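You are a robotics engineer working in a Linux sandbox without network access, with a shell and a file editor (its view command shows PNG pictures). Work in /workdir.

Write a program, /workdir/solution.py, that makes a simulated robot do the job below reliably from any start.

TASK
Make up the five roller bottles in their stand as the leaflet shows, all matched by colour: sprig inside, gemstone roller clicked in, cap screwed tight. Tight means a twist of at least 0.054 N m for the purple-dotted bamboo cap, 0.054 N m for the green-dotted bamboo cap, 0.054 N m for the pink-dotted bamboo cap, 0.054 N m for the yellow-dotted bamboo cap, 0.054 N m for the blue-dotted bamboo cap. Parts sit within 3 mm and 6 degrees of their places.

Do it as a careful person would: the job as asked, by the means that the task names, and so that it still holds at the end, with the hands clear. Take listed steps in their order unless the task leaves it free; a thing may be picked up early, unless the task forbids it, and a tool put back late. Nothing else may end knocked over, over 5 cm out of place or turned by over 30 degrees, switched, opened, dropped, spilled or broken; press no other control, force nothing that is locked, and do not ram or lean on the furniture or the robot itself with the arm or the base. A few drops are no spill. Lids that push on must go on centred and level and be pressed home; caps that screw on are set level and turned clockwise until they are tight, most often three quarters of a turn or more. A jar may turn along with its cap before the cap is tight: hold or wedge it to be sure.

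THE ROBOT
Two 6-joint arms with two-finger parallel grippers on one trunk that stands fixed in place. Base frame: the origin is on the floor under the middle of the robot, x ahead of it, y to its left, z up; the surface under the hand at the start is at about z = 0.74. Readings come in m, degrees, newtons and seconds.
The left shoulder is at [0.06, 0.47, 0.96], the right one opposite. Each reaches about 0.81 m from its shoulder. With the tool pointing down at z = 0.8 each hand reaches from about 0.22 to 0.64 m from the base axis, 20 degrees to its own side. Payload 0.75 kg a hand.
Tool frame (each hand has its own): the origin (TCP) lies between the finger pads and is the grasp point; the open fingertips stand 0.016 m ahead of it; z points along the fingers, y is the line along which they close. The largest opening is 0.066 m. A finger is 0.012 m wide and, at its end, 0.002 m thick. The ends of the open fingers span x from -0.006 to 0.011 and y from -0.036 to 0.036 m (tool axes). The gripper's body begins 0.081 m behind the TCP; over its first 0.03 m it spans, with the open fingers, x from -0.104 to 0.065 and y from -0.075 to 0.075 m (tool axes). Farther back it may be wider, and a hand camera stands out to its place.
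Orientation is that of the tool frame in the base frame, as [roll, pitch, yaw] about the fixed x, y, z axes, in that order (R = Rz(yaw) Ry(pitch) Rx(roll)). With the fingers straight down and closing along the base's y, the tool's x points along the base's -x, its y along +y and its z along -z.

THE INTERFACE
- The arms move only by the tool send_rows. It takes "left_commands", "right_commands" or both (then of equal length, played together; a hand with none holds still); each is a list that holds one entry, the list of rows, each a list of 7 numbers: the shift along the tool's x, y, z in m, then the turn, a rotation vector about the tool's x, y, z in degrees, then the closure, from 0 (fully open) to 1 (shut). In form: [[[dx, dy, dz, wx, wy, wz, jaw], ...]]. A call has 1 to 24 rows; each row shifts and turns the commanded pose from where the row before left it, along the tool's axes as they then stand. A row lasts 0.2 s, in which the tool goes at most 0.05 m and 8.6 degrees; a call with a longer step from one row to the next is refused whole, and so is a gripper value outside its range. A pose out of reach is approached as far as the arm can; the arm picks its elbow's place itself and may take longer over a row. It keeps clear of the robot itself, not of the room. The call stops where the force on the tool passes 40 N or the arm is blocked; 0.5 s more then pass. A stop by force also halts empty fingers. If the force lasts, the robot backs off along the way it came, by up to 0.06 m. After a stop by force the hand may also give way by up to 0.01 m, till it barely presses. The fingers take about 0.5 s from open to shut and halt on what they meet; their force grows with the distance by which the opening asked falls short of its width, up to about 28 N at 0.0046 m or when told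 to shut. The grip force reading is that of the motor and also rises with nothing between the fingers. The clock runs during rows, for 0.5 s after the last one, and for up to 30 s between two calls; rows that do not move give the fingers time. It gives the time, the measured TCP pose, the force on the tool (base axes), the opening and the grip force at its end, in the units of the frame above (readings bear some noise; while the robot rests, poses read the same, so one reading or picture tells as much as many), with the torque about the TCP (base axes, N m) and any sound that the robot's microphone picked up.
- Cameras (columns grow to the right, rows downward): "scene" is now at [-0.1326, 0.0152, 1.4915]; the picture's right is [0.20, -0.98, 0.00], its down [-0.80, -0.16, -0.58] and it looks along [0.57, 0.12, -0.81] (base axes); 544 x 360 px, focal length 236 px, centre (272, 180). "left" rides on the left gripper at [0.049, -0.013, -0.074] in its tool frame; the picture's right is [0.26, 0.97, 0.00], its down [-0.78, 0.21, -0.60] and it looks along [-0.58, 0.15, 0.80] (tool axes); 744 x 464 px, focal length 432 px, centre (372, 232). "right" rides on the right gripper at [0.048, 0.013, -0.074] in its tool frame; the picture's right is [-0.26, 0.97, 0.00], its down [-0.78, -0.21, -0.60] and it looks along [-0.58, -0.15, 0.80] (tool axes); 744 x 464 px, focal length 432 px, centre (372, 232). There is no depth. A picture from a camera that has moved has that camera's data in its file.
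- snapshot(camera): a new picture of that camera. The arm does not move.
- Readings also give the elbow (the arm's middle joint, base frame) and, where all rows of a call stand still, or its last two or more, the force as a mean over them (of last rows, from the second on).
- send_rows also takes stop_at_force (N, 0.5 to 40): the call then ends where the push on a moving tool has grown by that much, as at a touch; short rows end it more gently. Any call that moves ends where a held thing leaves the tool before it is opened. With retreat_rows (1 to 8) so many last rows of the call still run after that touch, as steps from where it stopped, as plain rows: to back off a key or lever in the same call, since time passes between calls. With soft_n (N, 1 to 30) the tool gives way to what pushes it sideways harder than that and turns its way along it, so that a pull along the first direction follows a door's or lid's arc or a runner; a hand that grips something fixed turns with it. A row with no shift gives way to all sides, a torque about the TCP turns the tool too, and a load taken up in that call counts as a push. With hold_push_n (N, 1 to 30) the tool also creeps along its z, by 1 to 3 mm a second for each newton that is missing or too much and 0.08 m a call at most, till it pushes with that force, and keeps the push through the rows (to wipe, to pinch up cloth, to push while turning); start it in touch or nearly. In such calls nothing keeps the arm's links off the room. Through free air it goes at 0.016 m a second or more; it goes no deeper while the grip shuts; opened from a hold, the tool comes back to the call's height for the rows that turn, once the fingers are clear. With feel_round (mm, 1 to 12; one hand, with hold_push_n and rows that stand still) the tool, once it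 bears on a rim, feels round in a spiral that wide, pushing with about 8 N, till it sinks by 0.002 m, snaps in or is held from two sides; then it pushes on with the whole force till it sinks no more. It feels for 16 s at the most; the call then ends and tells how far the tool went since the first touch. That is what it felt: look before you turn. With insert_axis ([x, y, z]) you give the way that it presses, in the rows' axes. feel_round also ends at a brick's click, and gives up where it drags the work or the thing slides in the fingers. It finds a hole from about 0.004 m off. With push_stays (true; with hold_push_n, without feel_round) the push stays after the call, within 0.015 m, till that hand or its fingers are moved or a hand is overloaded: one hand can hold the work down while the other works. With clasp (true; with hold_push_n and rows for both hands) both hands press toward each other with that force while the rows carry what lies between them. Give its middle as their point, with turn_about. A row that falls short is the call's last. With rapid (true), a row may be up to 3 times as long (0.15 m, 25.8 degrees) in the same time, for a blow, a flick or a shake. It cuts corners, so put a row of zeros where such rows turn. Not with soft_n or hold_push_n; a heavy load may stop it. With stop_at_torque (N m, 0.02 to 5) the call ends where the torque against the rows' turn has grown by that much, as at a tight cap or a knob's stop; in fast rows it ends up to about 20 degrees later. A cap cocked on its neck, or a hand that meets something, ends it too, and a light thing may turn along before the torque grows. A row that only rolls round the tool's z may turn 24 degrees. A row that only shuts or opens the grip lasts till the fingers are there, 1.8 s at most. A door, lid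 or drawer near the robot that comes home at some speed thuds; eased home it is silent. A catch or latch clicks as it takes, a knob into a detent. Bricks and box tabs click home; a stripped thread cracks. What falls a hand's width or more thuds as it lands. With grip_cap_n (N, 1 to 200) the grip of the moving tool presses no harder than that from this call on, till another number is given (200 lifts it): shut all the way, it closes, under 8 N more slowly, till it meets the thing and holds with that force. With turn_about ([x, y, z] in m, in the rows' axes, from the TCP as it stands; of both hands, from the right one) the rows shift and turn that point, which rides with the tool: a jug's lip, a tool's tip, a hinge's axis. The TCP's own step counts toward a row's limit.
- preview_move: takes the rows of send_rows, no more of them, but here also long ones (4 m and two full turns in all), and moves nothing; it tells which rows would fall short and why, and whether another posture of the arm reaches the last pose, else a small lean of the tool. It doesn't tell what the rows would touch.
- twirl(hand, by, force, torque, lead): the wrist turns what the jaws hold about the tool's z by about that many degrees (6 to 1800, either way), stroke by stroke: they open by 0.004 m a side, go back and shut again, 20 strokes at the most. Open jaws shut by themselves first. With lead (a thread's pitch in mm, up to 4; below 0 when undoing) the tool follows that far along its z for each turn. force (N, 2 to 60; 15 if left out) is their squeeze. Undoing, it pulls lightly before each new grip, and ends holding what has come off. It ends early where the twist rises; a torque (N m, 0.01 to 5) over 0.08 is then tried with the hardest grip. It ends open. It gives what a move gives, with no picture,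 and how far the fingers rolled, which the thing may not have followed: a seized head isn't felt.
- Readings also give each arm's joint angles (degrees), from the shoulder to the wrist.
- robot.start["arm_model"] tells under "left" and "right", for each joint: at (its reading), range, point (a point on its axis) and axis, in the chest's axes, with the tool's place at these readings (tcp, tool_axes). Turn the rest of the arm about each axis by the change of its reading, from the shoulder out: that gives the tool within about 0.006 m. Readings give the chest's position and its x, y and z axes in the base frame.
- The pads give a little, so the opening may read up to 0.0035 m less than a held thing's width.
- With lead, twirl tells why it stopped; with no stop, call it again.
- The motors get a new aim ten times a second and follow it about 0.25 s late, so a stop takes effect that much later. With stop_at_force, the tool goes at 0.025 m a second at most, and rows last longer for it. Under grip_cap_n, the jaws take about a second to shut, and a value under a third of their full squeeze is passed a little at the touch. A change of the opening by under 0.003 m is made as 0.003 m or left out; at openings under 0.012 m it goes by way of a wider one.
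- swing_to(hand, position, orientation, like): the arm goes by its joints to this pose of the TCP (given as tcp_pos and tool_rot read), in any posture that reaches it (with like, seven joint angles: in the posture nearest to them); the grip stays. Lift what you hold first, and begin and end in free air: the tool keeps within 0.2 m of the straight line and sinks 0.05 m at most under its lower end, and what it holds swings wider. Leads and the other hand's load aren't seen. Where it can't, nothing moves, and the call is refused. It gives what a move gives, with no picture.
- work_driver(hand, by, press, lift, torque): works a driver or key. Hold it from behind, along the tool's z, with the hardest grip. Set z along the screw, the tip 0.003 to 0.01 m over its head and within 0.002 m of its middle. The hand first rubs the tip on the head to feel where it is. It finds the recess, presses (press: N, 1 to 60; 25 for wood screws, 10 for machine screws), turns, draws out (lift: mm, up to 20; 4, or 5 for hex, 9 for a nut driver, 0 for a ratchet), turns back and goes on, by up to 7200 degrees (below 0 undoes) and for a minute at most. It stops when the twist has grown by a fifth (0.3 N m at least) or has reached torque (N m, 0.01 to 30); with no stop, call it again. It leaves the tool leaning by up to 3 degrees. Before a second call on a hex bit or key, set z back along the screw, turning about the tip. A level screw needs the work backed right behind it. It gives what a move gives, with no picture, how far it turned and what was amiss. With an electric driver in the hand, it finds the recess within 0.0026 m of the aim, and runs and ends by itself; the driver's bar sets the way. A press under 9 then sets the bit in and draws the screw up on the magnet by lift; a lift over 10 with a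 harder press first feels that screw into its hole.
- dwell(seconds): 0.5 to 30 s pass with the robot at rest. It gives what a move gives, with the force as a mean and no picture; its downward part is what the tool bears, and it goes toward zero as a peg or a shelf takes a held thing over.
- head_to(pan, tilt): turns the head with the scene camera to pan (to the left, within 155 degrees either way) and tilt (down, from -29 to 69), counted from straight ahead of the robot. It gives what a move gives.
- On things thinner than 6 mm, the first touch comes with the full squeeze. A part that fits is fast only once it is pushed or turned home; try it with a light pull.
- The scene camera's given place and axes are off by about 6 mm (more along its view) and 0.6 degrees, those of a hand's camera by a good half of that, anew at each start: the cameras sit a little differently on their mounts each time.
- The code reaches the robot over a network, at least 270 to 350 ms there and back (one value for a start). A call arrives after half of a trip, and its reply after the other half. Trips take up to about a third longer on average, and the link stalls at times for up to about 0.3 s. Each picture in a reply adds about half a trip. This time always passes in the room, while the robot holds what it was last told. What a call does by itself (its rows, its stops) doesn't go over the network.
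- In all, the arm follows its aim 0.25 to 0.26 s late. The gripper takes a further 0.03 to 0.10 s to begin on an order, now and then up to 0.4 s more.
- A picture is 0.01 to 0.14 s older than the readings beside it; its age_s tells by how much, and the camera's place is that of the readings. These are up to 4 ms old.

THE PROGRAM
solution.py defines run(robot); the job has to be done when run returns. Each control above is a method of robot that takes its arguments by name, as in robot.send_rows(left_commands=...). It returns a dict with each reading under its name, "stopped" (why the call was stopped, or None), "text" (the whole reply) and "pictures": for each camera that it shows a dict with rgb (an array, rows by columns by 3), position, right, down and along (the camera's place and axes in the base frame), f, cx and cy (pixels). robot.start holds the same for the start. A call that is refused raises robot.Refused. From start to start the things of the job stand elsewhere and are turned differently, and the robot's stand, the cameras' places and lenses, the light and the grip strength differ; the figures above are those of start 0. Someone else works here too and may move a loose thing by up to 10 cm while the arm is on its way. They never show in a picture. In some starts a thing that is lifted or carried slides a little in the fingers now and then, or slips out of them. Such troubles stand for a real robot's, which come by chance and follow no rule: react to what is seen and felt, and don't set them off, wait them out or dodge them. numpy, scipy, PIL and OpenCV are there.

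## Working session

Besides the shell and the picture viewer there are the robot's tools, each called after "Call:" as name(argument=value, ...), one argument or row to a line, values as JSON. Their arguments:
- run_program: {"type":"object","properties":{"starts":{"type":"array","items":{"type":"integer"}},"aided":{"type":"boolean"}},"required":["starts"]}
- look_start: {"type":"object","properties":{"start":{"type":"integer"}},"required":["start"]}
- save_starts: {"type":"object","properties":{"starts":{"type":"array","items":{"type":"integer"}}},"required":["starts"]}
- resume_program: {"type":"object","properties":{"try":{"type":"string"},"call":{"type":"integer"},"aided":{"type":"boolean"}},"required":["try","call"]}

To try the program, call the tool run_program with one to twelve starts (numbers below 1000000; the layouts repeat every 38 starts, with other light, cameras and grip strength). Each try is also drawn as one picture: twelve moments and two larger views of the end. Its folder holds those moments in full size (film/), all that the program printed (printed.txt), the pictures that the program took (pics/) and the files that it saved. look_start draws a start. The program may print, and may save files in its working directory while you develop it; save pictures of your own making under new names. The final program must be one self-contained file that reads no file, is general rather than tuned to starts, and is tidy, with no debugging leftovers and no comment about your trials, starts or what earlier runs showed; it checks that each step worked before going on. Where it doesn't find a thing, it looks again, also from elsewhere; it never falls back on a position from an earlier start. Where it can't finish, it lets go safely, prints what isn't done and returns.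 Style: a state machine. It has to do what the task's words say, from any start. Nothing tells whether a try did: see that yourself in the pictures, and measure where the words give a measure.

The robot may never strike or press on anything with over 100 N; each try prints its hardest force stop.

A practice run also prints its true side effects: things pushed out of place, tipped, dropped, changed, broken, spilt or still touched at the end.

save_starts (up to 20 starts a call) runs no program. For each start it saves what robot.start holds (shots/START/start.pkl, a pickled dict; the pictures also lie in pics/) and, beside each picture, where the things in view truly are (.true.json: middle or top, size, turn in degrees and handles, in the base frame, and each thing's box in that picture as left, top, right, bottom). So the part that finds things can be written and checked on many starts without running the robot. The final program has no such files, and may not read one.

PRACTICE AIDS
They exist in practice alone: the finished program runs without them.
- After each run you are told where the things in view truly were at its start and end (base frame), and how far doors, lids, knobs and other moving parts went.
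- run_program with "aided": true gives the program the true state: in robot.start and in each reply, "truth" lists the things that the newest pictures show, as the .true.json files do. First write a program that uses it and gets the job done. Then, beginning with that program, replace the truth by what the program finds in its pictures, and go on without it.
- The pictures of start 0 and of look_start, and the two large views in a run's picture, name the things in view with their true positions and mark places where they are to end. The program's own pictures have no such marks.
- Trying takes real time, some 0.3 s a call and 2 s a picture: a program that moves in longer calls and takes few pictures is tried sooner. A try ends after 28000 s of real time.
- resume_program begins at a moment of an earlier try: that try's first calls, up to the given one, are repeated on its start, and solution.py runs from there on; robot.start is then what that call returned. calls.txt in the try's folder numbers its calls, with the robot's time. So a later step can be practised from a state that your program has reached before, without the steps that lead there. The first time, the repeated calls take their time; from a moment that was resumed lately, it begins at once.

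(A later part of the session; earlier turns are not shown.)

```bash
cd /workdir && cat src/d_shape.py src/e_see.py
```

```text
# ---------------------------------------------------------------- the hand's shape

def along_edges(corners, spacing):
    """Points along the lines between successive corners."""
    corners = np.asarray(corners, float)
    return np.vstack([np.linspace(a, b, int(np.linalg.norm(b - a) / spacing) + 2)[:-1] for a, b in zip(corners, corners[1:])] + [corners[-1:]])


def box_skin(low, high, spacing):
    axes = [np.linspace(a, b, int((b - a) / spacing) + 2) for a, b in zip(low, high)]
    points = np.stack(np.meshgrid(*axes), -1).reshape(-1, 3)
    return points[((points == low) | (points == high)).any(1)]


FINGER = np.vstack([along_edges(edge, 5.0) for edge in (
    [(-22, 4, -72), (-31, 3, -42), (-1, 0, 16), (9, 0, 16), (17, 2, -25), (27, 3, -38), (27, 4, -52)],
    [(-25, 28, -72), (-31, 28, -42), (-27, 26, -32), (-1, 2, 16), (9, 2, 16), (17, 23, -25), (27, 28, -38), (27, 28, -52), (20, 28, -72)],
    [(4, 2, 16), (-4, 26, -32)])]) / 1000
BODY = np.vstack([box_skin(low, high, 16.0) for low, high in (
    ((-36, -77, -98), (22, 77, -72)), ((22, -77, -100), (33, 77, -95)), ((38, -24, -94), (65, 24, -70)),
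    ((-34, -32, -215), (32, 32, -98)), ((-104, -40, -155), (-34, 40, -92)))]) / 1000


def hand_points(width):
    """Points on the hand, tool axes; the fingers' come first."""
    finger = FINGER + [0, width / 2, 0]
    return np.vstack([finger, finger * [1, -1, 1], BODY])


SKIN = np.r_[np.zeros(2 * len(FINGER)), np.full(len(BODY), 0.005)]


# ---------------------------------------------------------------- the parts and how they look

COLOURS = {"purple": (0.22, 0.55), "green": (-0.5, -0.58), "pink": (0.55, 0.27), "yellow": (0.13, -1.15), "blue": (-0.42, 0.55)}
STAND_TOP, HOLE_FLOOR, HOLE_X, DOT_X = 0.028, 0.006, 0.005, -0.02
STAND_BOX = (np.array([-0.032, -0.122, 0.0]), np.array([0.032, 0.122, STAND_TOP]))
SLOT_Y = {colour: 0.092 - 0.046 * i for i, colour in enumerate(COLOURS)}
CIRCLE = np.stack([np.cos(np.arange(20) * np.pi / 10), np.sin(np.arange(20) * np.pi / 10)], 1) * 1.008


class Kind:
    """A body of revolution as convex pieces: (look, rings), a ring being (height above the foot, radius) in mm."""

    def __init__(self, name, length, radius, looks, pieces, mark, rest_tilt=0.0):
        self.name, self.length, self.radius, self.looks, self.rest_tilt = name, length / 1000, radius / 1000, looks, rest_tilt
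        self.mark = (mark - length / 2) / 1000
        clouds = [np.vstack([np.c_[CIRCLE * r, np.full(len(CIRCLE), h - length / 2)] for h, r in rings]) / 1000 for _, rings in pieces]
        ends = np.cumsum([0] + [len(cloud) for cloud in clouds])
        self.points = np.vstack(clouds)
        self.pieces = [(looks.index(look), cloud[:, 2].mean(), slice(a, b)) for (look, _), cloud, a, b in zip(pieces, clouds, ends, ends[1:])]


BOTTLE = Kind("bottle", 88, 11.5, ("oil", "colour"), [("oil", [(3, 9), (50, 9)]), ("colour", [(56, 11.6), (69, 11.6)])], 62.5)
SPRIG = Kind("sprig", 62, 3.2, ("stem", "colour"), [("stem", [(0, 0.8), (22, 0.8)]), ("colour", [(22, 2.2), (27, 3.1), (52, 3.0), (60, 1.7)])], 42)
ROLLER = Kind("roller", 22, 7.2, ("white", "colour"), [
    ("white", [(0, 4.5), (1, 5), (8, 5)]), ("white", [(8, 7.5), (10, 7.5)]), ("white", [(10, 6.8), (16.5, 6.8), (18.5, 5.2)]),
    ("colour", [(18.5, 4.7), (20, 3.9), (21.3, 2.5), (22, 0.5)])], 11, rest_tilt=4.0)
CAP = Kind("cap", 30, 11.5, ("bamboo", "colour", "hollow"), [
    ("hollow", [(-0.01, 8.2)]), ("bamboo", [(0, 11.5), (29, 11.5), (30, 10.5)]), ("colour", [(30.01, 8)])], 15)
DOT = Kind("dot", 0, 7.25, ("dot colour",), [("dot colour", [(0, 7.25)])], 0)


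class Thing:
    """A part: its middle and its axis from the foot (the end that goes in first) to the top."""

    def __init__(self, kind, colour, centre, axis):
        self.kind, self.colour, self.centre, self.axis = kind, colour, np.asarray(centre, float), unit(axis)

    def __str__(self):
        return f"{self.colour or 'a'} {self.kind.name}"

    def at(self, height):
        return self.centre + self.axis * (height - self.kind.length / 2)

    @property
    def foot(self):
        return self.at(0.0)

    @property
    def lies(self):
        return abs(self.axis[2]) < 0.7

    def carried(self, T):
        return Thing(self.kind, self.colour, apply(T, self.centre), T[:3, :3] @ self.axis)

    def points(self):
        x, y, z = self.axis if self.axis[2] >= 0 else -self.axis
        k = 1 / (1 + z)
        return self.kind.points @ np.array([[1 - k * x * x, -k * x * y, -x], [-k * x * y, 1 - k * y * y, -y], self.axis]) + self.centre


def ground(points):
    """The height of the table, the board or its strips under these points."""
    points = np.asarray(points)
    z = np.full(points.shape[:-1], TABLE)
    for low, high in (BOARD, SPRIG_STRIP, ROLLER_STRIP):
        z = np.where(((points[..., :2] > low[:2]) & (points[..., :2] < high[:2])).all(-1), high[2], z)
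    return z


def level(heading):
    return np.array([np.cos(np.radians(heading)), np.sin(np.radians(heading)), 0.0])


def bearing(v):
    return np.degrees(np.arctan2(v[1], v[0]))


def lying(kind, colour, place, heading, floor):
    axis = level(heading) - UP * np.tan(np.radians(kind.rest_tilt))
    return Thing(kind, colour, [place[0], place[1], floor + kind.radius], axis)


def standing(kind, colour, place, floor, way=1.0):
    return Thing(kind, colour, [place[0], place[1], floor + kind.length / 2], UP * way)


def tints(rgb):
    """Log ratios red/green and blue/green, which hardly change with the light, and the log brightness."""
    logs = np.log(np.asarray(rgb, np.float32) + 6)
    return logs[..., 0] - logs[..., 1], logs[..., 2] - logs[..., 1], logs[..., 1]


def likeness(look, red, blue, light):
    """How much pixels look like a material; about 1 more on it than beside it."""
    if look == "colour":
        return np.max([likeness(colour, red, blue, light) for colour in COLOURS], 0)
    if look.startswith("dot "):
        return 0.7 * likeness(look[4:], red, blue, light) + 0.9 * (light + blue * (COLOURS[look[4:]][1] > 0))
    if look in COLOURS:
        r, b = COLOURS[look]
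        size = (r * r + b * b) ** 0.5
        along, across = (red * r + blue * b) / size ** 2, abs(red * b - blue * r) / size
        least = 0.45 if look == "yellow" else 0.3
        return np.clip((along - least) / (0.8 - least), 0, 1) * np.clip(2.2 - across / 0.12, 0, 1) * np.clip((light - 2.9) / 0.4, 0, 1)
    if look == "bamboo":
        return 0.7 * np.clip((-blue - 0.15 - 0.8 * abs(red - 0.15)) / 0.25, 0, 1.2) + 0.7 * (light + red)
    if look == "white":
        return 1.2 * (light + np.minimum(0, np.minimum(red, blue))) - 2.0 * np.minimum(abs(red - blue), 0.3)
    if look == "hollow":
        return -0.6 * light - likeness("colour", red, blue, light)
    if look == "oil":
        return 1.6 * np.clip(-blue - 0.7 * red, 0.0, 0.5)
    return np.clip(-blue - red, 0, 0.6) - 0.5 * light


def hidden_by_fingers(picture):
    mask = np.zeros(picture.rgb.shape[:2], np.uint8)
    for side in (1, -1):
        for piece in FINGER[FINGER[:, 2] >= -0.0255], FINGER[FINGER[:, 2] <= -0.0245]:
            uv = picture.project(apply(picture.tool, (piece + [0, picture.width / 2, 0]) * [1, side, 1]))
            cv2.fillConvexPoly(mask, cv2.convexHull(np.clip(uv, -5000, 5000).astype(np.int32)), 1)
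    return cv2.dilate(mask, np.ones((9, 9), np.uint8))


def blurred(image, sigma):
    return cv2.GaussianBlur(image, (0, 0), sigma).reshape(image.shape)


class Patch:
    """The part of a picture round a thing, resampled to a fixed scale and filtered so that outlines stand out."""

    def __init__(self, picture, thing, reach, pixel, edge):
        self.picture, self.eye = picture, picture.T[:3, 3]
        zoom = max(0.03, (thing.centre - self.eye) @ picture.T[:3, 2]) / picture.f / pixel
        uv = picture.project(thing.points()) * zoom
        limit = np.array(picture.rgb.shape[1::-1]) * zoom
        corner = np.clip(uv.min(0) - reach / pixel, 0, limit - 8)
        size = tuple(int(v) for v in np.clip(uv.max(0) + reach / pixel, corner + 8, limit) - corner)
        warp = np.c_[np.eye(2) * zoom, -corner]
        self.zoom, self.corner, self.edge = zoom, corner, edge / pixel
        rgb = picture.rgb if zoom > 0.7 else blurred(picture.rgb, 0.4 / zoom)
        self.rgb = cv2.warpAffine(rgb, warp, size, borderMode=cv2.BORDER_REPLICATE)
        self.valid = (cv2.warpAffine(picture.hidden, warp, size, borderValue=1) == 0).astype(np.float32)[..., None]
        self.spread = [blurred(self.valid, self.edge * k) + 1e-4 for k in (0.25, 1.0)]
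        seen = tints(self.rgb)
        looks = [look.replace("colour", thing.colour or "colour") for look in thing.kind.looks]
        self.evidence = self.outlines(np.stack([likeness(look, *seen) for look in looks], -1).astype(np.float32))
        self.inks = [tuple(row) for row in np.eye(4)]

    def outlines(self, image):
        image = image * self.valid
        return self.valid * (blurred(image, self.edge * 0.25) / self.spread[0] - blurred(image, self.edge) / self.spread[1])

    def draw(self, thing, points):
        canvas = np.zeros_like(self.evidence)
        uv = (np.clip(self.picture.project(points) * self.zoom - self.corner, -2000, 2000) * 16).astype(np.int32)
        eye_height = (self.eye - thing.centre) @ thing.axis
        for look, _, span in sorted(thing.kind.pieces, key=lambda piece: -abs(piece[1] - eye_height)):
            cv2.fillConvexPoly(canvas, cv2.convexHull(uv[span]), self.inks[look], cv2.LINE_8, 4)
        if thing.kind is BOTTLE:
            rings = [cv2.convexHull(ring) for ring in np.split(uv[-2 * len(CIRCLE):], 2)]
            if abs(eye_height - BOTTLE.mark) > 0.0065:
                cv2.fillConvexPoly(canvas, rings[int(eye_height > BOTTLE.mark)], (0, 0.15, 0, 0), cv2.LINE_8, 4)
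            area, through = cv2.intersectConvexConvex(*(ring.astype(np.float32) for ring in rings))
            if area > 0:
                cv2.fillConvexPoly(canvas, through.astype(np.int32), (0, 0, 0, 0), cv2.LINE_8, 4)
        return canvas

    def score(self, thing, points):
        return float(np.vdot(self.draw(thing, points), self.evidence))

    def agreement(self, thing):
        """Sums over the thing's outline: model times picture, model squared, picture squared."""
        model = self.outlines(self.draw(thing, thing.points()))
        near = blurred(abs(model), self.edge * 0.7) > 0.03
        return np.array([np.vdot(model, self.evidence), np.vdot(model, model), np.vdot(self.evidence * near, self.evidence)])


class Sight:
    """A thing as several pictures show it."""

    def __init__(self, pictures, thing, fine=True, reach=0.016):
        scale = (0.006, 0.0004, 0.0014) if fine else (reach, 0.001, 0.0035)
        self.patches = [Patch(picture, thing, *scale) for picture in pictures]
        self.step = scale[2] * 0.7

    def score(self, thing):
        points = thing.points()
        return sum(patch.score(thing, points) for patch in self.patches)

    def match(self, thing):
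        """0 to 1: how well the outlines agree, less where they are faint."""
        both, model, seen = sum(patch.agreement(thing) for patch in self.patches) + 1e-6
        return float(both / np.sqrt(model * seen) * np.clip(both / model / 0.35, 0, 1))

    def fit(self, thing, shifts, turns=(), about=None):
        """The pose that fits best, shifted along and turned about the given axes."""
        about = thing.centre if about is None else about
        shifts, turns = np.reshape(shifts, (-1, 3)), np.reshape(turns, (-1, 3)) / (0.4 * max(thing.kind.length, 0.01))

        def posed(x):
            w = x[len(shifts):] @ turns
            centre, axis = thing.centre - about, thing.axis
            if len(turns):
                R = cv2.Rodrigues(w)[0]
                centre, axis = R @ centre, R @ axis
            return Thing(thing.kind, thing.colour, about + centre + x[:len(shifts)] @ shifts, axis)

        n = len(shifts) + len(turns)
        x = np.zeros(n)
        for step in (self.step, -0.5 * self.step):
            options = {"initial_simplex": x + np.vstack([np.zeros(n), np.eye(n)]) * step, "xatol": 0.08 * self.step, "fatol": np.inf, "maxfev": 30 * n}
            x = minimize(lambda v: -self.score(posed(v)), x, method="Nelder-Mead", options=options).x
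        return posed(x)

    def settle(self, thing):
        """The best pose of a thing that rests level at its present height."""
        return self.fit(thing, np.eye(3)[:2], [UP] if thing.lies else [])


def views_of(thing, pictures, most=5):
    """The nearest pictures that show the thing clear of the fingers."""
    points = np.vstack([thing.at(thing.kind.length / 2 + thing.kind.mark) + np.vstack([np.eye(3), -np.eye(3)]) * 0.006])
    good = []
    for picture in pictures:
        uv = picture.project(points)
        if picture.within(uv, 4).all() and not picture.hidden[uv[:, 1].astype(int), uv[:, 0].astype(int)].any():
            good.append(picture)
    def cost(picture):
        ray = picture.T[:3, 3] - points.mean(0)
        end_on = thing.kind in (BOTTLE, SPRIG) and abs(unit(ray) @ thing.axis) > 0.93
        return np.linalg.norm(ray) + 0.2 * end_on

    return sorted(good, key=cost)[:most]


def from_above(pictures, window, height, front=0.0, pixel=0.0025):
    """The pictures laid on a surface and seen from above, each grid point moved by `front` toward the camera."""
    x, y = np.meshgrid(*(np.arange(a, b, pixel) for a, b in zip(*window)), indexing="ij")
    grid = np.stack([x, y, 0 * x], -1)
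    grid[..., 2] = height(grid)
    layers = []
    for picture in pictures:
        toward = (picture.T[:3, 3] - grid) * [1, 1, 0]
        uv = picture.project(grid + toward * (front / (np.linalg.norm(toward, axis=-1, keepdims=True) + 1e-6)))
        valid = picture.within(uv, 2) & (sample(picture.hidden, uv) == 0)
        if valid.any():
            layers.append((tints(sample(blurred(picture.rgb, 1.0), uv)), valid.astype(np.float32)))
    return grid, layers


def spots(view, look, radius, most):
    """Places where a blob of that look and size stands out all round in all the pictures, the clearest first."""
    grid, layers = view
    size = radius / (grid[1, 0, 0] - grid[0, 0, 0])
    ring = [np.round(level(heading)[:2] * size * 1.9).astype(int) for heading in range(0, 360, 45)]
    total, count = np.zeros(grid.shape[:2], np.float32), 0.5
    for seen, valid in layers:
        weight = blurred(valid, size * 0.45)
        image = blurred(likeness(look, *seen).astype(np.float32) * valid, size * 0.45) / (weight + 1e-3)
        rise = np.sort([(image - np.roll(image, step, (0, 1))) * np.roll(weight, step, (0, 1)) for step in ring], 0)[:4].mean(0)
        weight = valid * blurred(valid, size) ** 4
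        total, count = total + weight * np.sqrt(np.clip(rise, 0, 0.5)), count + weight
    total = blurred(total / count, size * 0.3)
    peaks = (total == cv2.dilate(total, np.ones((5, 5), np.uint8))) & (total > 0.1)
    return grid[peaks][np.argsort(-total[peaks])[:most]]


def best_pose(kind, colour, spot, upright, pictures):
    """The resting pose that fits best round a spot, and how well it matches."""
    guesses = rest_guesses(kind, colour, spot, upright)
    pictures = views_of(guesses[0], pictures, 4)
    if not pictures:
        return guesses[0], 0.0
    sight = Sight(pictures, guesses[0], fine=False, reach=0.02 + kind.length * (kind.mark > 0 and not upright))
    thing = sight.settle(max(guesses, key=sight.score))
    if not upright:
        guesses = sorted(rest_guesses(kind, colour, thing.at(kind.length / 2 + kind.mark), upright), key=sight.score)[-3:]
        thing = max([thing] + [sight.settle(guess) for guess in guesses], key=sight.score)
    if sight.match(thing) < 0.25:
        return thing, 0.0
    return refined(thing, pictures)


def refined(thing, pictures):
    sight, options = Sight(pictures, thing), [thing]
    if thing.kind in (ROLLER, CAP):
        options.append(Thing(thing.kind, thing.colour, thing.centre, thing.axis * ([-1, -1, 1] if thing.lies else -1)))
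    thing = max((sight.settle(option) for option in options), key=sight.score)
    if thing.lies or thing.kind is CAP:
        thing = true_rest(thing, pictures)
    return thing, Sight(pictures, thing, fine=False).match(thing)


def rest_guesses(kind, colour, spot, upright):
    """The ways in which a thing whose mark shows at that spot may rest."""
    floor = float(ground(spot))
    near = [spot + np.array([i, j, 0]) * 0.35 * kind.radius for i in range(-3, 4) for j in range(-3, 4) if i * i + j * j < 11]
    near.sort(key=lambda place: np.linalg.norm(place - spot))
    if upright:
        return [standing(kind, colour, place, 0.0 if kind is SPRIG else ground(place)) for place in near]
    guesses = [lying(kind, colour, spot - level(heading) * kind.mark, heading, floor) for heading in range(0, 360, 20)]
    for guess in guesses:
        guess.centre[2] += ground(guess.centre) - floor
    return guesses + [standing(kind, colour, place, floor, way) for place in near[:9] for way in (1, -1) if kind is CAP]


def true_rest(thing, pictures):
    """A thing on an edge or against another rests higher or aslant: frees its pose where that fits clearly better."""
    pictures = views_of(thing, pictures)
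    rays = np.array([unit(picture.T[:3, 3] - thing.centre) for picture in pictures])
    if len(rays) < 2 or (rays @ rays.T).min() > 0.96:
        return thing
    across = unit(np.cross(thing.axis, UP if thing.lies else level(0)))
    turns = [across, np.cross(across, thing.axis)]
    free = Sight(pictures, thing, fine=False).fit(thing, np.eye(3), turns)
    sight = Sight(pictures, free)
    free = sight.fit(free, np.eye(3), turns)
    differs = abs(free.centre[2] - thing.centre[2]) > 0.0015 or abs(np.arcsin(free.axis[2]) - np.arcsin(thing.axis[2])) > 0.12
    return free if differs and sight.score(free) > 1.1 * sight.score(thing) else thing


def search(kind, colour, pictures, window, most):
    """Things of a kind that the pictures show in a window (low and high corner), each with its match, the best first."""
    found = []
    for upright in (True, False) if kind in (BOTTLE, SPRIG) else (False,):
        height = kind.length / 2 + kind.mark if upright else kind.radius
        view = from_above(pictures, window, lambda grid: height + (0.0 if upright and kind is SPRIG else ground(grid)), kind.radius * upright)
        for spot in spots(view, colour if kind in (BOTTLE, SPRIG) else kind.looks[0], max(kind.radius, 0.005), most):
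            if any(np.linalg.norm(thing.centre - spot) < kind.radius for thing, match in found if match > 0.6):
                continue
            found.append(best_pose(kind, colour, spot, upright, pictures))
    kept = []
    for thing, match in sorted(found, key=lambda pair: -pair[1]):
        if all(np.linalg.norm(thing.centre - other.centre) > 1.6 * kind.radius for other, _ in kept):
            kept.append((thing, match))
    return kept


def colour_of(thing, pictures):
    """The colour of a roller's ball or a cap's dot; None where too little of it shows."""
    votes = np.zeros(len(COLOURS))
    for patch in Sight(views_of(thing, pictures), thing).patches:
        inside = cv2.erode(patch.draw(thing, thing.points())[..., 1], np.ones((3, 3))) * patch.valid[..., 0] > 0.5
        seen = tints(patch.rgb[inside])
        votes += [likeness(colour, *seen).sum() for colour in COLOURS]
    second, first = np.sort(votes)[-2:]
    return list(COLOURS)[votes.argmax()] if first > 40 and first > 4 * second else None


def stand_dot(stand, colour):
    return Thing(DOT, colour, apply(stand, [DOT_X, SLOT_Y[colour], STAND_TOP]), UP)


def fit_stand(stand, pictures, fine=True):
    """The stand's pose from those of its dots that show near their expected places, and how many did."""
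    expected, seen = [], []
    for colour in COLOURS:
        dot = stand_dot(stand, colour)
        views = views_of(dot, pictures, 4)
        if views:
            found = dot if fine else Sight(views, dot, fine=False).settle(dot)
            sight = Sight(views, found)
            found = sight.settle(found)
            if sight.match(found) > 0.42:
                expected.append(dot.centre)
                seen.append(found.centre)
    if not seen:
        return stand, 0
    a, b = np.array(expected) - np.mean(expected, 0), np.array(seen) - np.mean(seen, 0)
    R = rot_z(np.degrees(np.cross(a, b)[:, 2].sum() / ((a * a).sum() + 2e-4)))
    return pose(R, np.mean(seen, 0) - R @ np.mean(expected, 0)) @ stand, len(seen)


def find_stand(pictures, window):
    """The stand's pose from its row of dots; None if it doesn't show."""
    view = from_above(pictures, window, lambda grid: STAND_TOP)
    dots = [(colour, spot) for colour in COLOURS for spot in spots(view, "dot " + colour, 0.006, 6)]
    best = (2, None)
    for (one, a), (other, b) in itertools.combinations(dots, 2):
        span = SLOT_Y[one] - SLOT_Y[other]
        if span and abs(np.linalg.norm(a - b) - span) < 0.006:
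            R = rot_z(bearing(a - b) - 90)
            stand = pose(R, a - R @ [DOT_X, SLOT_Y[one], STAND_TOP])
            count = sum(np.linalg.norm(stand_dot(stand, colour).centre - spot) < 0.005 for colour, spot in dots)
            best = max(best, (count, stand), key=lambda pair: pair[0])
    if best[1] is None:
        return None
    stand, count = fit_stand(best[1], pictures, fine=False)
    return stand if count >= 2 else None


def find_leaflet(pictures):
    """The leaflet's lower front edge: a pose at its middle (x into the leaflet) and half its width; None if there is none."""
    grid, layers = from_above(pictures, ((0.145, -0.38), (0.3, 0.38)), lambda grid: TABLE)
    pale = sum(valid * (abs(red - blue) < 0.22) for (red, blue, _), valid in layers) / (sum(valid for _, valid in layers) + 1e-3)
    mask = cv2.morphologyEx((pale > 0.6).astype(np.uint8), cv2.MORPH_OPEN, np.ones((5, 15), np.uint8))
    columns = np.nonzero(mask.any(0))[0]
    if len(columns) < 60:
        return None
    edge = grid[mask.argmax(0)[columns], columns]
    pairs = [np.polyfit(edge[[i, i + 40], 1], edge[[i, i + 40], 0], 1) for i in range(0, len(edge) - 40, 3)]
    on_line = max((abs(np.polyval(line, edge[:, 1]) - edge[:, 0]) < 0.004 for line in pairs), key=np.sum)
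    line, ends = np.polyfit(edge[on_line, 1], edge[on_line, 0], 1), edge[on_line][[0, -1], 1]
    half = max(np.ptp(ends) / 2, 0.42 - np.ptp(ends) / 2)
    return pose(rot_z(-np.degrees(np.arctan(line[0]))), [np.polyval(line, ends.mean()) - 0.003, ends.mean(), TABLE]), half
```

```bash
cd /workdir && cat src/f_plan.py
```

```text
# ---------------------------------------------------------------- what stands where, and the room that it leaves

OTHER_KIT = [(np.array([0.04, y, TABLE]), np.array([0.6, 1.0, z])) for y, z in ((0.422, 0.001), (0.44, 0.037), (0.57, 0.32))]
ROBOT_DECK = (np.array([-1.0, -1.0, 0.0]), np.array([0.203, 1.0, 0.84]))
FOOT_LEVEL = {BOTTLE.name: HOLE_FLOOR, SPRIG.name: 0.01, ROLLER.name: 0.086, CAP.name: 0.087}
NECK_TOP = HOLE_FLOOR + BOTTLE.length


def box_gap(points, box):
    out = np.maximum(box[0] - points, points - box[1])
    out[:, 2] = points[:, 2] - box[1][2]
    return np.linalg.norm(np.maximum(out, 0), axis=1) + np.minimum(out.max(1), 0)


class World:
    """Loose parts lie in the board's frame; those made up in the stand are kept in the stand's frame."""

    def __init__(self):
        self.loose, self.made, self.stand, self.leaflet = [], {}, None, None

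    def in_stand(self, kind, colour):
        return self.made[kind.name, colour].carried(self.stand)

    def seat(self, kind, colour):
        """The pose in which a part is let go at its place."""
        if kind is BOTTLE or (BOTTLE.name, colour) not in self.made:
            place = apply(self.stand, [HOLE_X, SLOT_Y[colour], 0])
        else:
            place = self.in_stand(BOTTLE, colour).at(BOTTLE.length)
        return standing(kind, colour, place, NECK_TOP - 0.034 if kind is SPRIG else FOOT_LEVEL[kind.name])

    def room(self, without=(), extra=()):
        things = [thing for thing in self.loose if not any(thing is other for other in without)] + list(extra)
        things += [thing.carried(self.stand) for key, thing in self.made.items() if key[0] != SPRIG.name and key not in without]
        return Room(self, things)


class Room:
    """Distances to all that may not be touched; nothing counts as free under an overhang."""

    def __init__(self, world, things):
        self.world, rods = world, [(0, 0, -1, 0, 0, 1, 0.01, 0.01)]
        for thing in things:
            kind = thing.kind
            spans = {BOTTLE: ((0, 0.076, 0.0116), (0.076, 0.088, 0.0075)), ROLLER: ((0, 0.008, 0.005), (0.008, 0.021, 0.0072))}
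            for low, high, radius in spans.get(kind, ((0, kind.length, kind.radius),)):
                rods.append((*thing.at((low + high) / 2), *thing.axis, (high - low) / 2, radius))
        self.rods = np.array(rods)
        self.to_stand = inverse(world.stand) if world.stand is not None else None

    def gaps(self, points):
        low, high = points.min(0) - 0.07, points.max(0) + 0.07
        rods = self.rods[((self.rods[:, :3] > low) & (self.rods[:, :3] < high))[:, :3].all(1)]
        gaps = [np.full(len(points), 0.05)]
        if len(rods):
            d = points[:, None] - rods[:, :3]
            d[..., 2] = np.maximum(d[..., 2], 0)
            along = (d * rods[:, 3:6]).sum(-1)
            a, r = abs(along) - rods[:, 6], np.sqrt(np.maximum((d * d).sum(-1) - along ** 2, 0)) - rods[:, 7]
            gaps.append((np.hypot(np.maximum(a, 0), np.maximum(r, 0)) + np.minimum(np.maximum(a, r), 0)).min(1))
        gaps += [box_gap(points, box) for box in (SPRIG_STRIP, ROLLER_STRIP, *OTHER_KIT) if (box[0] < high).all() and (box[1] > low).all()]
        if self.to_stand is not None:
            gaps.append(box_gap(apply(self.to_stand, points), STAND_BOX))
        if self.world.leaflet is not None:
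            p = apply(inverse(self.world.leaflet[0]), points)
            gaps.append(np.max([0.34 * p[:, 2] - 0.94 * p[:, 0], abs(p[:, 1]) - self.world.leaflet[1], p[:, 2] - 0.27], 0))
        return np.min(gaps, 0)

    def for_hand(self, arm, T, width):
        """The hand's least distance to things, and to the board or table."""
        points = apply(T, hand_points(width))
        on_board = (abs(points[:, :2]) < BOARD[1][:2] + 0.0015).all(1)
        floor = (points[:, 2] - np.where(on_board, 0.0, TABLE) - SKIN).min()
        deck = box_gap(apply(arm.cal.to_base, points), ROBOT_DECK).min()
        return min((self.gaps(points) - SKIN).min(), deck), floor


# ---------------------------------------------------------------- grasps and plans

class Grasp:
    """A way to hold a part: the tool's pose in the part's frame (origin in its middle, z along its axis).

    `lean` is the angle between the fingers and the way to the part's foot; with `ends` the pads close on its ends."""

    BITE = {"bottle": 0.0078, "sprig": 0.0025, "roller": 0.0054, "cap": 0.0078}

    def __init__(self, kind, lean, roll, height, cost=0.0, ends=False):
        self.kind, self.lean, self.roll, self.cost, self.ends = kind, lean, roll, cost, ends
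        sin, cos = np.sin(np.radians(lean)), abs(np.cos(np.radians(lean)))
        beyond = np.clip((self.BITE[kind.name] - 0.005 * cos) / max(sin, 0.4), 0.003, 0.011)
        self.point = np.array([0.004, 0, 0.016 - (min(beyond, 0.003) if ends and kind is ROLLER else beyond)])
        R = tool_axes(0, lean, roll + 90 * ends)
        self.T = pose(R, UP * (height - kind.length / 2) - R @ self.point)
        self.width = kind.length if ends else {SPRIG: 0.006, ROLLER: 0.0136}.get(kind, 2 * kind.radius)

    def on(self, thing, spin):
        """The tool's pose. The fingers head toward `spin` on a standing part and slant sideways by it on a lying one."""
        across = turn(thing.axis, spin) @ -UP if thing.lies else level(spin)
        y = unit(np.cross(thing.axis, across))
        return pose(np.array([np.cross(y, thing.axis), y, thing.axis]).T, thing.centre) @ self.T


def fitting_grasps(kind):
    """The grasps from which a part can be put in its place."""
    if kind is BOTTLE:
        return [Grasp(kind, lean, roll, height, abs(lean - 25) / 25 + roll / 180 + 0.6 * (height > 0.065))
                for lean in (15, 25, 35, 45, 55) for roll in (0, 180) for height in (0.06, 0.069) if roll == 0 or lean > 30]
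    if kind is SPRIG:
        return [Grasp(kind, lean, roll, 0.05, abs(lean - 25) / 25 + roll / 120) for lean in (15, 25, 35, 45, 55, 65) for roll in (0, 180)]
    height = 0.0155 if kind is ROLLER else 0.021
    return [Grasp(kind, lean, 180, height, (lean - 38) / 15) for lean in (38, 43, 48)]


def carrying_grasps(kind):
    """Further grasps, good for taking a part somewhere else."""
    height = {BOTTLE: 0.046, SPRIG: 0.04, ROLLER: 0.0135, CAP: 0.015}[kind]
    grasps = [Grasp(kind, lean, roll, height, abs(lean - 90) / 60) for lean in (45, 60, 75, 90, 105, 120, 135, 143) for roll in (0, 180)]
    if kind in (ROLLER, CAP):
        grasps += [Grasp(kind, 90, roll, kind.length / 2, 1.5 if kind is CAP else 3.0, ends=True) for roll in (0, 180)]
    return grasps


GRASPS = {kind.name: (fitting_grasps(kind), carrying_grasps(kind)) for kind in (BOTTLE, SPRIG, ROLLER, CAP)}
Hold = collections.namedtuple("Hold", "cost arm grasp spin T q opening")
Plan = collections.namedtuple("Plan", "cost pick put goal final")


def posture(arm, T):
    """The better joint angles for a pose, with a cost for nearness to a stretched arm or a straight wrist."""
    best = (np.inf, None)
    for q in arm.cal.joints(T):
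        if (q > LOW + 7).all() and (q < HIGH - 7).all() and 27 < q[2] < 160:
            cost = (max(0, 55 - q[2]) / 18) ** 2 + (max(0, 24 - abs(q[4])) / 10) ** 2 + (q[3] / 130) ** 2 + (max(0, abs(q[5]) - 150) / 20) ** 2
            if cost < best[0]:
                best = (cost, q)
    return best


def backed(T):
    """Where the hand waits before it closes in on a grasp."""
    return moved(T, 0.012 * UP - 0.04 * T[:3, 2])


def spins(arm, thing, grasp):
    if thing.lies:
        return (0, -15, 15, -30, 30, -45, 45) if grasp.ends else (0, -12, 12) if thing.kind is CAP and 55 < grasp.lean < 125 else (0,)
    return bearing(thing.centre - arm.cal.shoulder) + np.arange(-120, 121, 12)


def reachable(arm, thing, grasp):
    """The ways in which the arm reaches a grasp, whatever may be in the way."""
    if not thing.lies and thing.axis[2] * np.cos(np.radians(grasp.lean)) < 0.35:
        return []
    holds = []
    for spin in spins(arm, thing, grasp):
        T = grasp.on(thing, spin)
        cost, q = posture(arm, T)
        if q is not None:
            holds.append(Hold(cost + (abs(spin) / 25 if thing.lies else 0), arm, grasp, spin, T, q, None))
    return holds


def cleared(hold, room, gaps=(0.005, 0.0028), picking=True):
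    """The hold with the opening that leaves most room and with the cost of what is lacking; None if it doesn't fit."""
    best = None
    for gap in gaps:
        opening = hold.grasp.width + 2 * gap
        space, floor = room.for_hand(hold.arm, hold.T, opening)
        if floor < (-0.001 if hold.grasp.kind is SPRIG else 0.0006) or space < -0.003:
            break
        if picking and space > 0.0005:
            space = min(space, *(room.for_hand(hold.arm, blend(hold.T, backed(hold.T), t), opening)[0] for t in (0.4, 1.0)))
        cost = hold.cost + (max(0, 0.0042 - space) / 0.0015) ** 2
        if space > 0.0005 and (best is None or cost < best.cost):
            best = hold._replace(cost=cost, opening=opening)
        if space > 0.0035:
            break
    return best


def cheapest(holds, check, most=1):
    """The best few holds that pass a check which can only add to their cost."""
    passed = []
    for hold in sorted(holds, key=lambda hold: hold.cost):
        if len(passed) >= most and hold.cost >= passed[most - 1].cost:
            break
        hold = check(hold)
        if hold:
            passed = sorted(passed + [hold], key=lambda hold: hold.cost)
    return passed[:most]


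class Planner:
    """Finds how to get a loose part to its place: straight there, or by putting it down where it can be taken better."""

    def __init__(self, world, arms, thing, shunned=()):
        self.world, self.arms, self.thing, self.shunned = world, arms, thing, shunned
        self.fitting, self.carrying = GRASPS[thing.kind.name]
        self.room_now, self.room_without = world.room(), world.room(without=[thing])
        self.fits = {}

    def fitting_hold(self, arm, grasp):
        """The best hold at the part's place in the stand."""
        if (arm, grasp) not in self.fits:
            seat = self.world.seat(self.thing.kind, self.thing.colour or "pink")
            room = self.world.room(without=[self.thing, (BOTTLE.name, self.thing.colour), (ROLLER.name, self.thing.colour)])
            holds = [hold._replace(cost=1.5 * hold.cost + grasp.cost) for hold in reachable(arm, seat, grasp)
                     if posture(arm, moved(hold.T, 0.045 * UP))[1] is not None]
            self.fits[arm, grasp] = (cheapest(holds, lambda hold: cleared(hold, room, (0.003,), False)) or [None])[0]
        return self.fits[arm, grasp]

    def picks(self, arm, grasp):
        holds = reachable(arm, self.thing, grasp)
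        holds = [hold._replace(cost=hold.cost + 3 * sum(abs(hold.q - q).max() < 12 for side, q in self.shunned if side == arm.side)) for hold in holds]
        return cheapest(holds, lambda hold: cleared(hold, self.room_now))

    def direct(self):
        plans = []
        for arm, grasp in itertools.product(self.arms, self.fitting if self.thing.colour else []):
            for pick in self.picks(arm, grasp):
                put = self.fitting_hold(arm, grasp)
                if put:
                    plans.append(Plan(pick.cost + put.cost, pick, put, self.world.seat(self.thing.kind, self.thing.colour), True))
        return min(plans, key=lambda plan: plan.cost, default=None)

    def all_picks(self):
        holds = [pick._replace(cost=pick.cost + grasp.cost + 0.8 * (grasp in self.fitting and self.thing.lies)) for arm in self.arms
                 for grasp in self.carrying + self.fitting for pick in self.picks(arm, grasp)]
        return sorted(holds, key=lambda hold: hold.cost)

    def resting(self, place, heading):
        if self.thing.kind is BOTTLE and heading is None:
            return standing(BOTTLE, self.thing.colour, place, 0.0)
        return lying(self.thing.kind, self.thing.colour, place, heading, 0.0)

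    def free_places(self):
        places = np.array([(x, y, 0.005) for x in np.arange(-0.11, 0.12, 0.03) for y in np.arange(-0.28, 0.29, 0.035)])
        return places[self.room_without.gaps(places) > self.thing.kind.radius + 0.01]

    def is_free(self, goal):
        points = goal.points()[::4]
        return self.room_without.gaps(points).min() > 0.008 and (abs(points[:, :2]) < BOARD[1][:2] - 0.012).all()

    def best_put(self, picks, goal, limit):
        """The cheapest of the picks that can also set the part down in the goal pose, as (cost, pick, put)."""
        best = (limit, None, None)
        for pick in picks:
            if pick.cost >= best[0]:
                break
            if np.linalg.norm(goal.centre - pick.arm.cal.shoulder) < 0.8:
                holds = [hold for hold in reachable(pick.arm, goal, pick.grasp) if hold.cost + pick.cost < best[0]]
                for put in cheapest(holds, lambda hold: cleared(hold, self.room_without, (0.004,), False)):
                    best = min(best, (pick.cost + put.cost, pick, put), key=lambda option: option[0])
        return best

    def staged(self, picks):
        """A plan that sets the part down so that the next grasp can take it to its place."""
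        upright = self.thing.kind is BOTTLE and not self.thing.lies
        goals = []
        for arm in self.arms:
            fits = sorted(filter(None, (self.fitting_hold(arm, grasp) for grasp in self.fitting)), key=lambda hold: hold.cost)
            fits = fits[:2] if upright else [fit for fit in fits if 35 <= fit.grasp.lean <= 55][:3]
            for fit, place in itertools.product(fits, self.free_places()):
                toward = bearing(arm.cal.shoulder - place)
                for heading in [None] if upright else toward + np.arange(-75, 76, 25):
                    goal = self.resting(place, heading)
                    T = fit.grasp.on(goal, toward + 180 if upright else 0)
                    cost, q = posture(arm, T)
                    cost += fit.cost + 2 * np.linalg.norm(place - self.thing.centre) + 2 * np.linalg.norm(place - fit.T[:3, 3])
                    if q is not None:
                        goals.append((Hold(cost, arm, fit.grasp, 0, T, q, None), goal))
        best, limit = None, 25.0
        for take, goal in sorted(goals, key=lambda pair: pair[0].cost):
            if take.cost + picks[0].cost >= limit - 0.2:
                break
            take = self.is_free(goal) and cleared(take, self.room_without, (0.007,))
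            if take:
                cost, pick, put = self.best_put(picks, goal, limit - take.cost)
                if pick:
                    limit = cost + take.cost
                    best = Plan(limit + 3, pick, put, goal, False)
        return best

    def nearer(self, picks, toward):
        """A plan that merely sets the part down in the open, near a point."""
        best, limit = None, 25.0
        for place in sorted(self.free_places(), key=lambda place: np.linalg.norm(place - toward)):
            detour = 25 * np.linalg.norm(place - toward) + 60 * max(0, 0.04 - self.room_without.gaps(place[None])[0])
            for heading in [None] if self.thing.kind is BOTTLE and not self.thing.lies else range(0, 360, 30):
                goal = self.resting(place, heading)
                if detour + picks[0].cost < limit and np.linalg.norm(goal.centre - self.thing.centre) > 0.03 and self.is_free(goal):
                    cost, pick, put = self.best_put(picks, goal, limit - detour)
                    if pick:
                        limit = cost + detour
                        best = Plan(limit + 8, pick, put, goal, False)
        return best

    def plan(self):
        direct = self.direct()
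        if direct and direct.cost < 4.5:
            return direct
        picks = self.all_picks()[:14]
        if not picks:
            return None
        plans = [plan for plan in (direct, self.staged(picks)) if plan]
        if not plans or min(plan.cost for plan in plans) > 14:
            between = sum(arm.cal.shoulder for arm in self.arms) / 2
            plans.append(self.nearer(picks, np.array([-0.04, between[1], 0.0])))
        return min(filter(None, plans), key=lambda plan: plan.cost, default=None)
```

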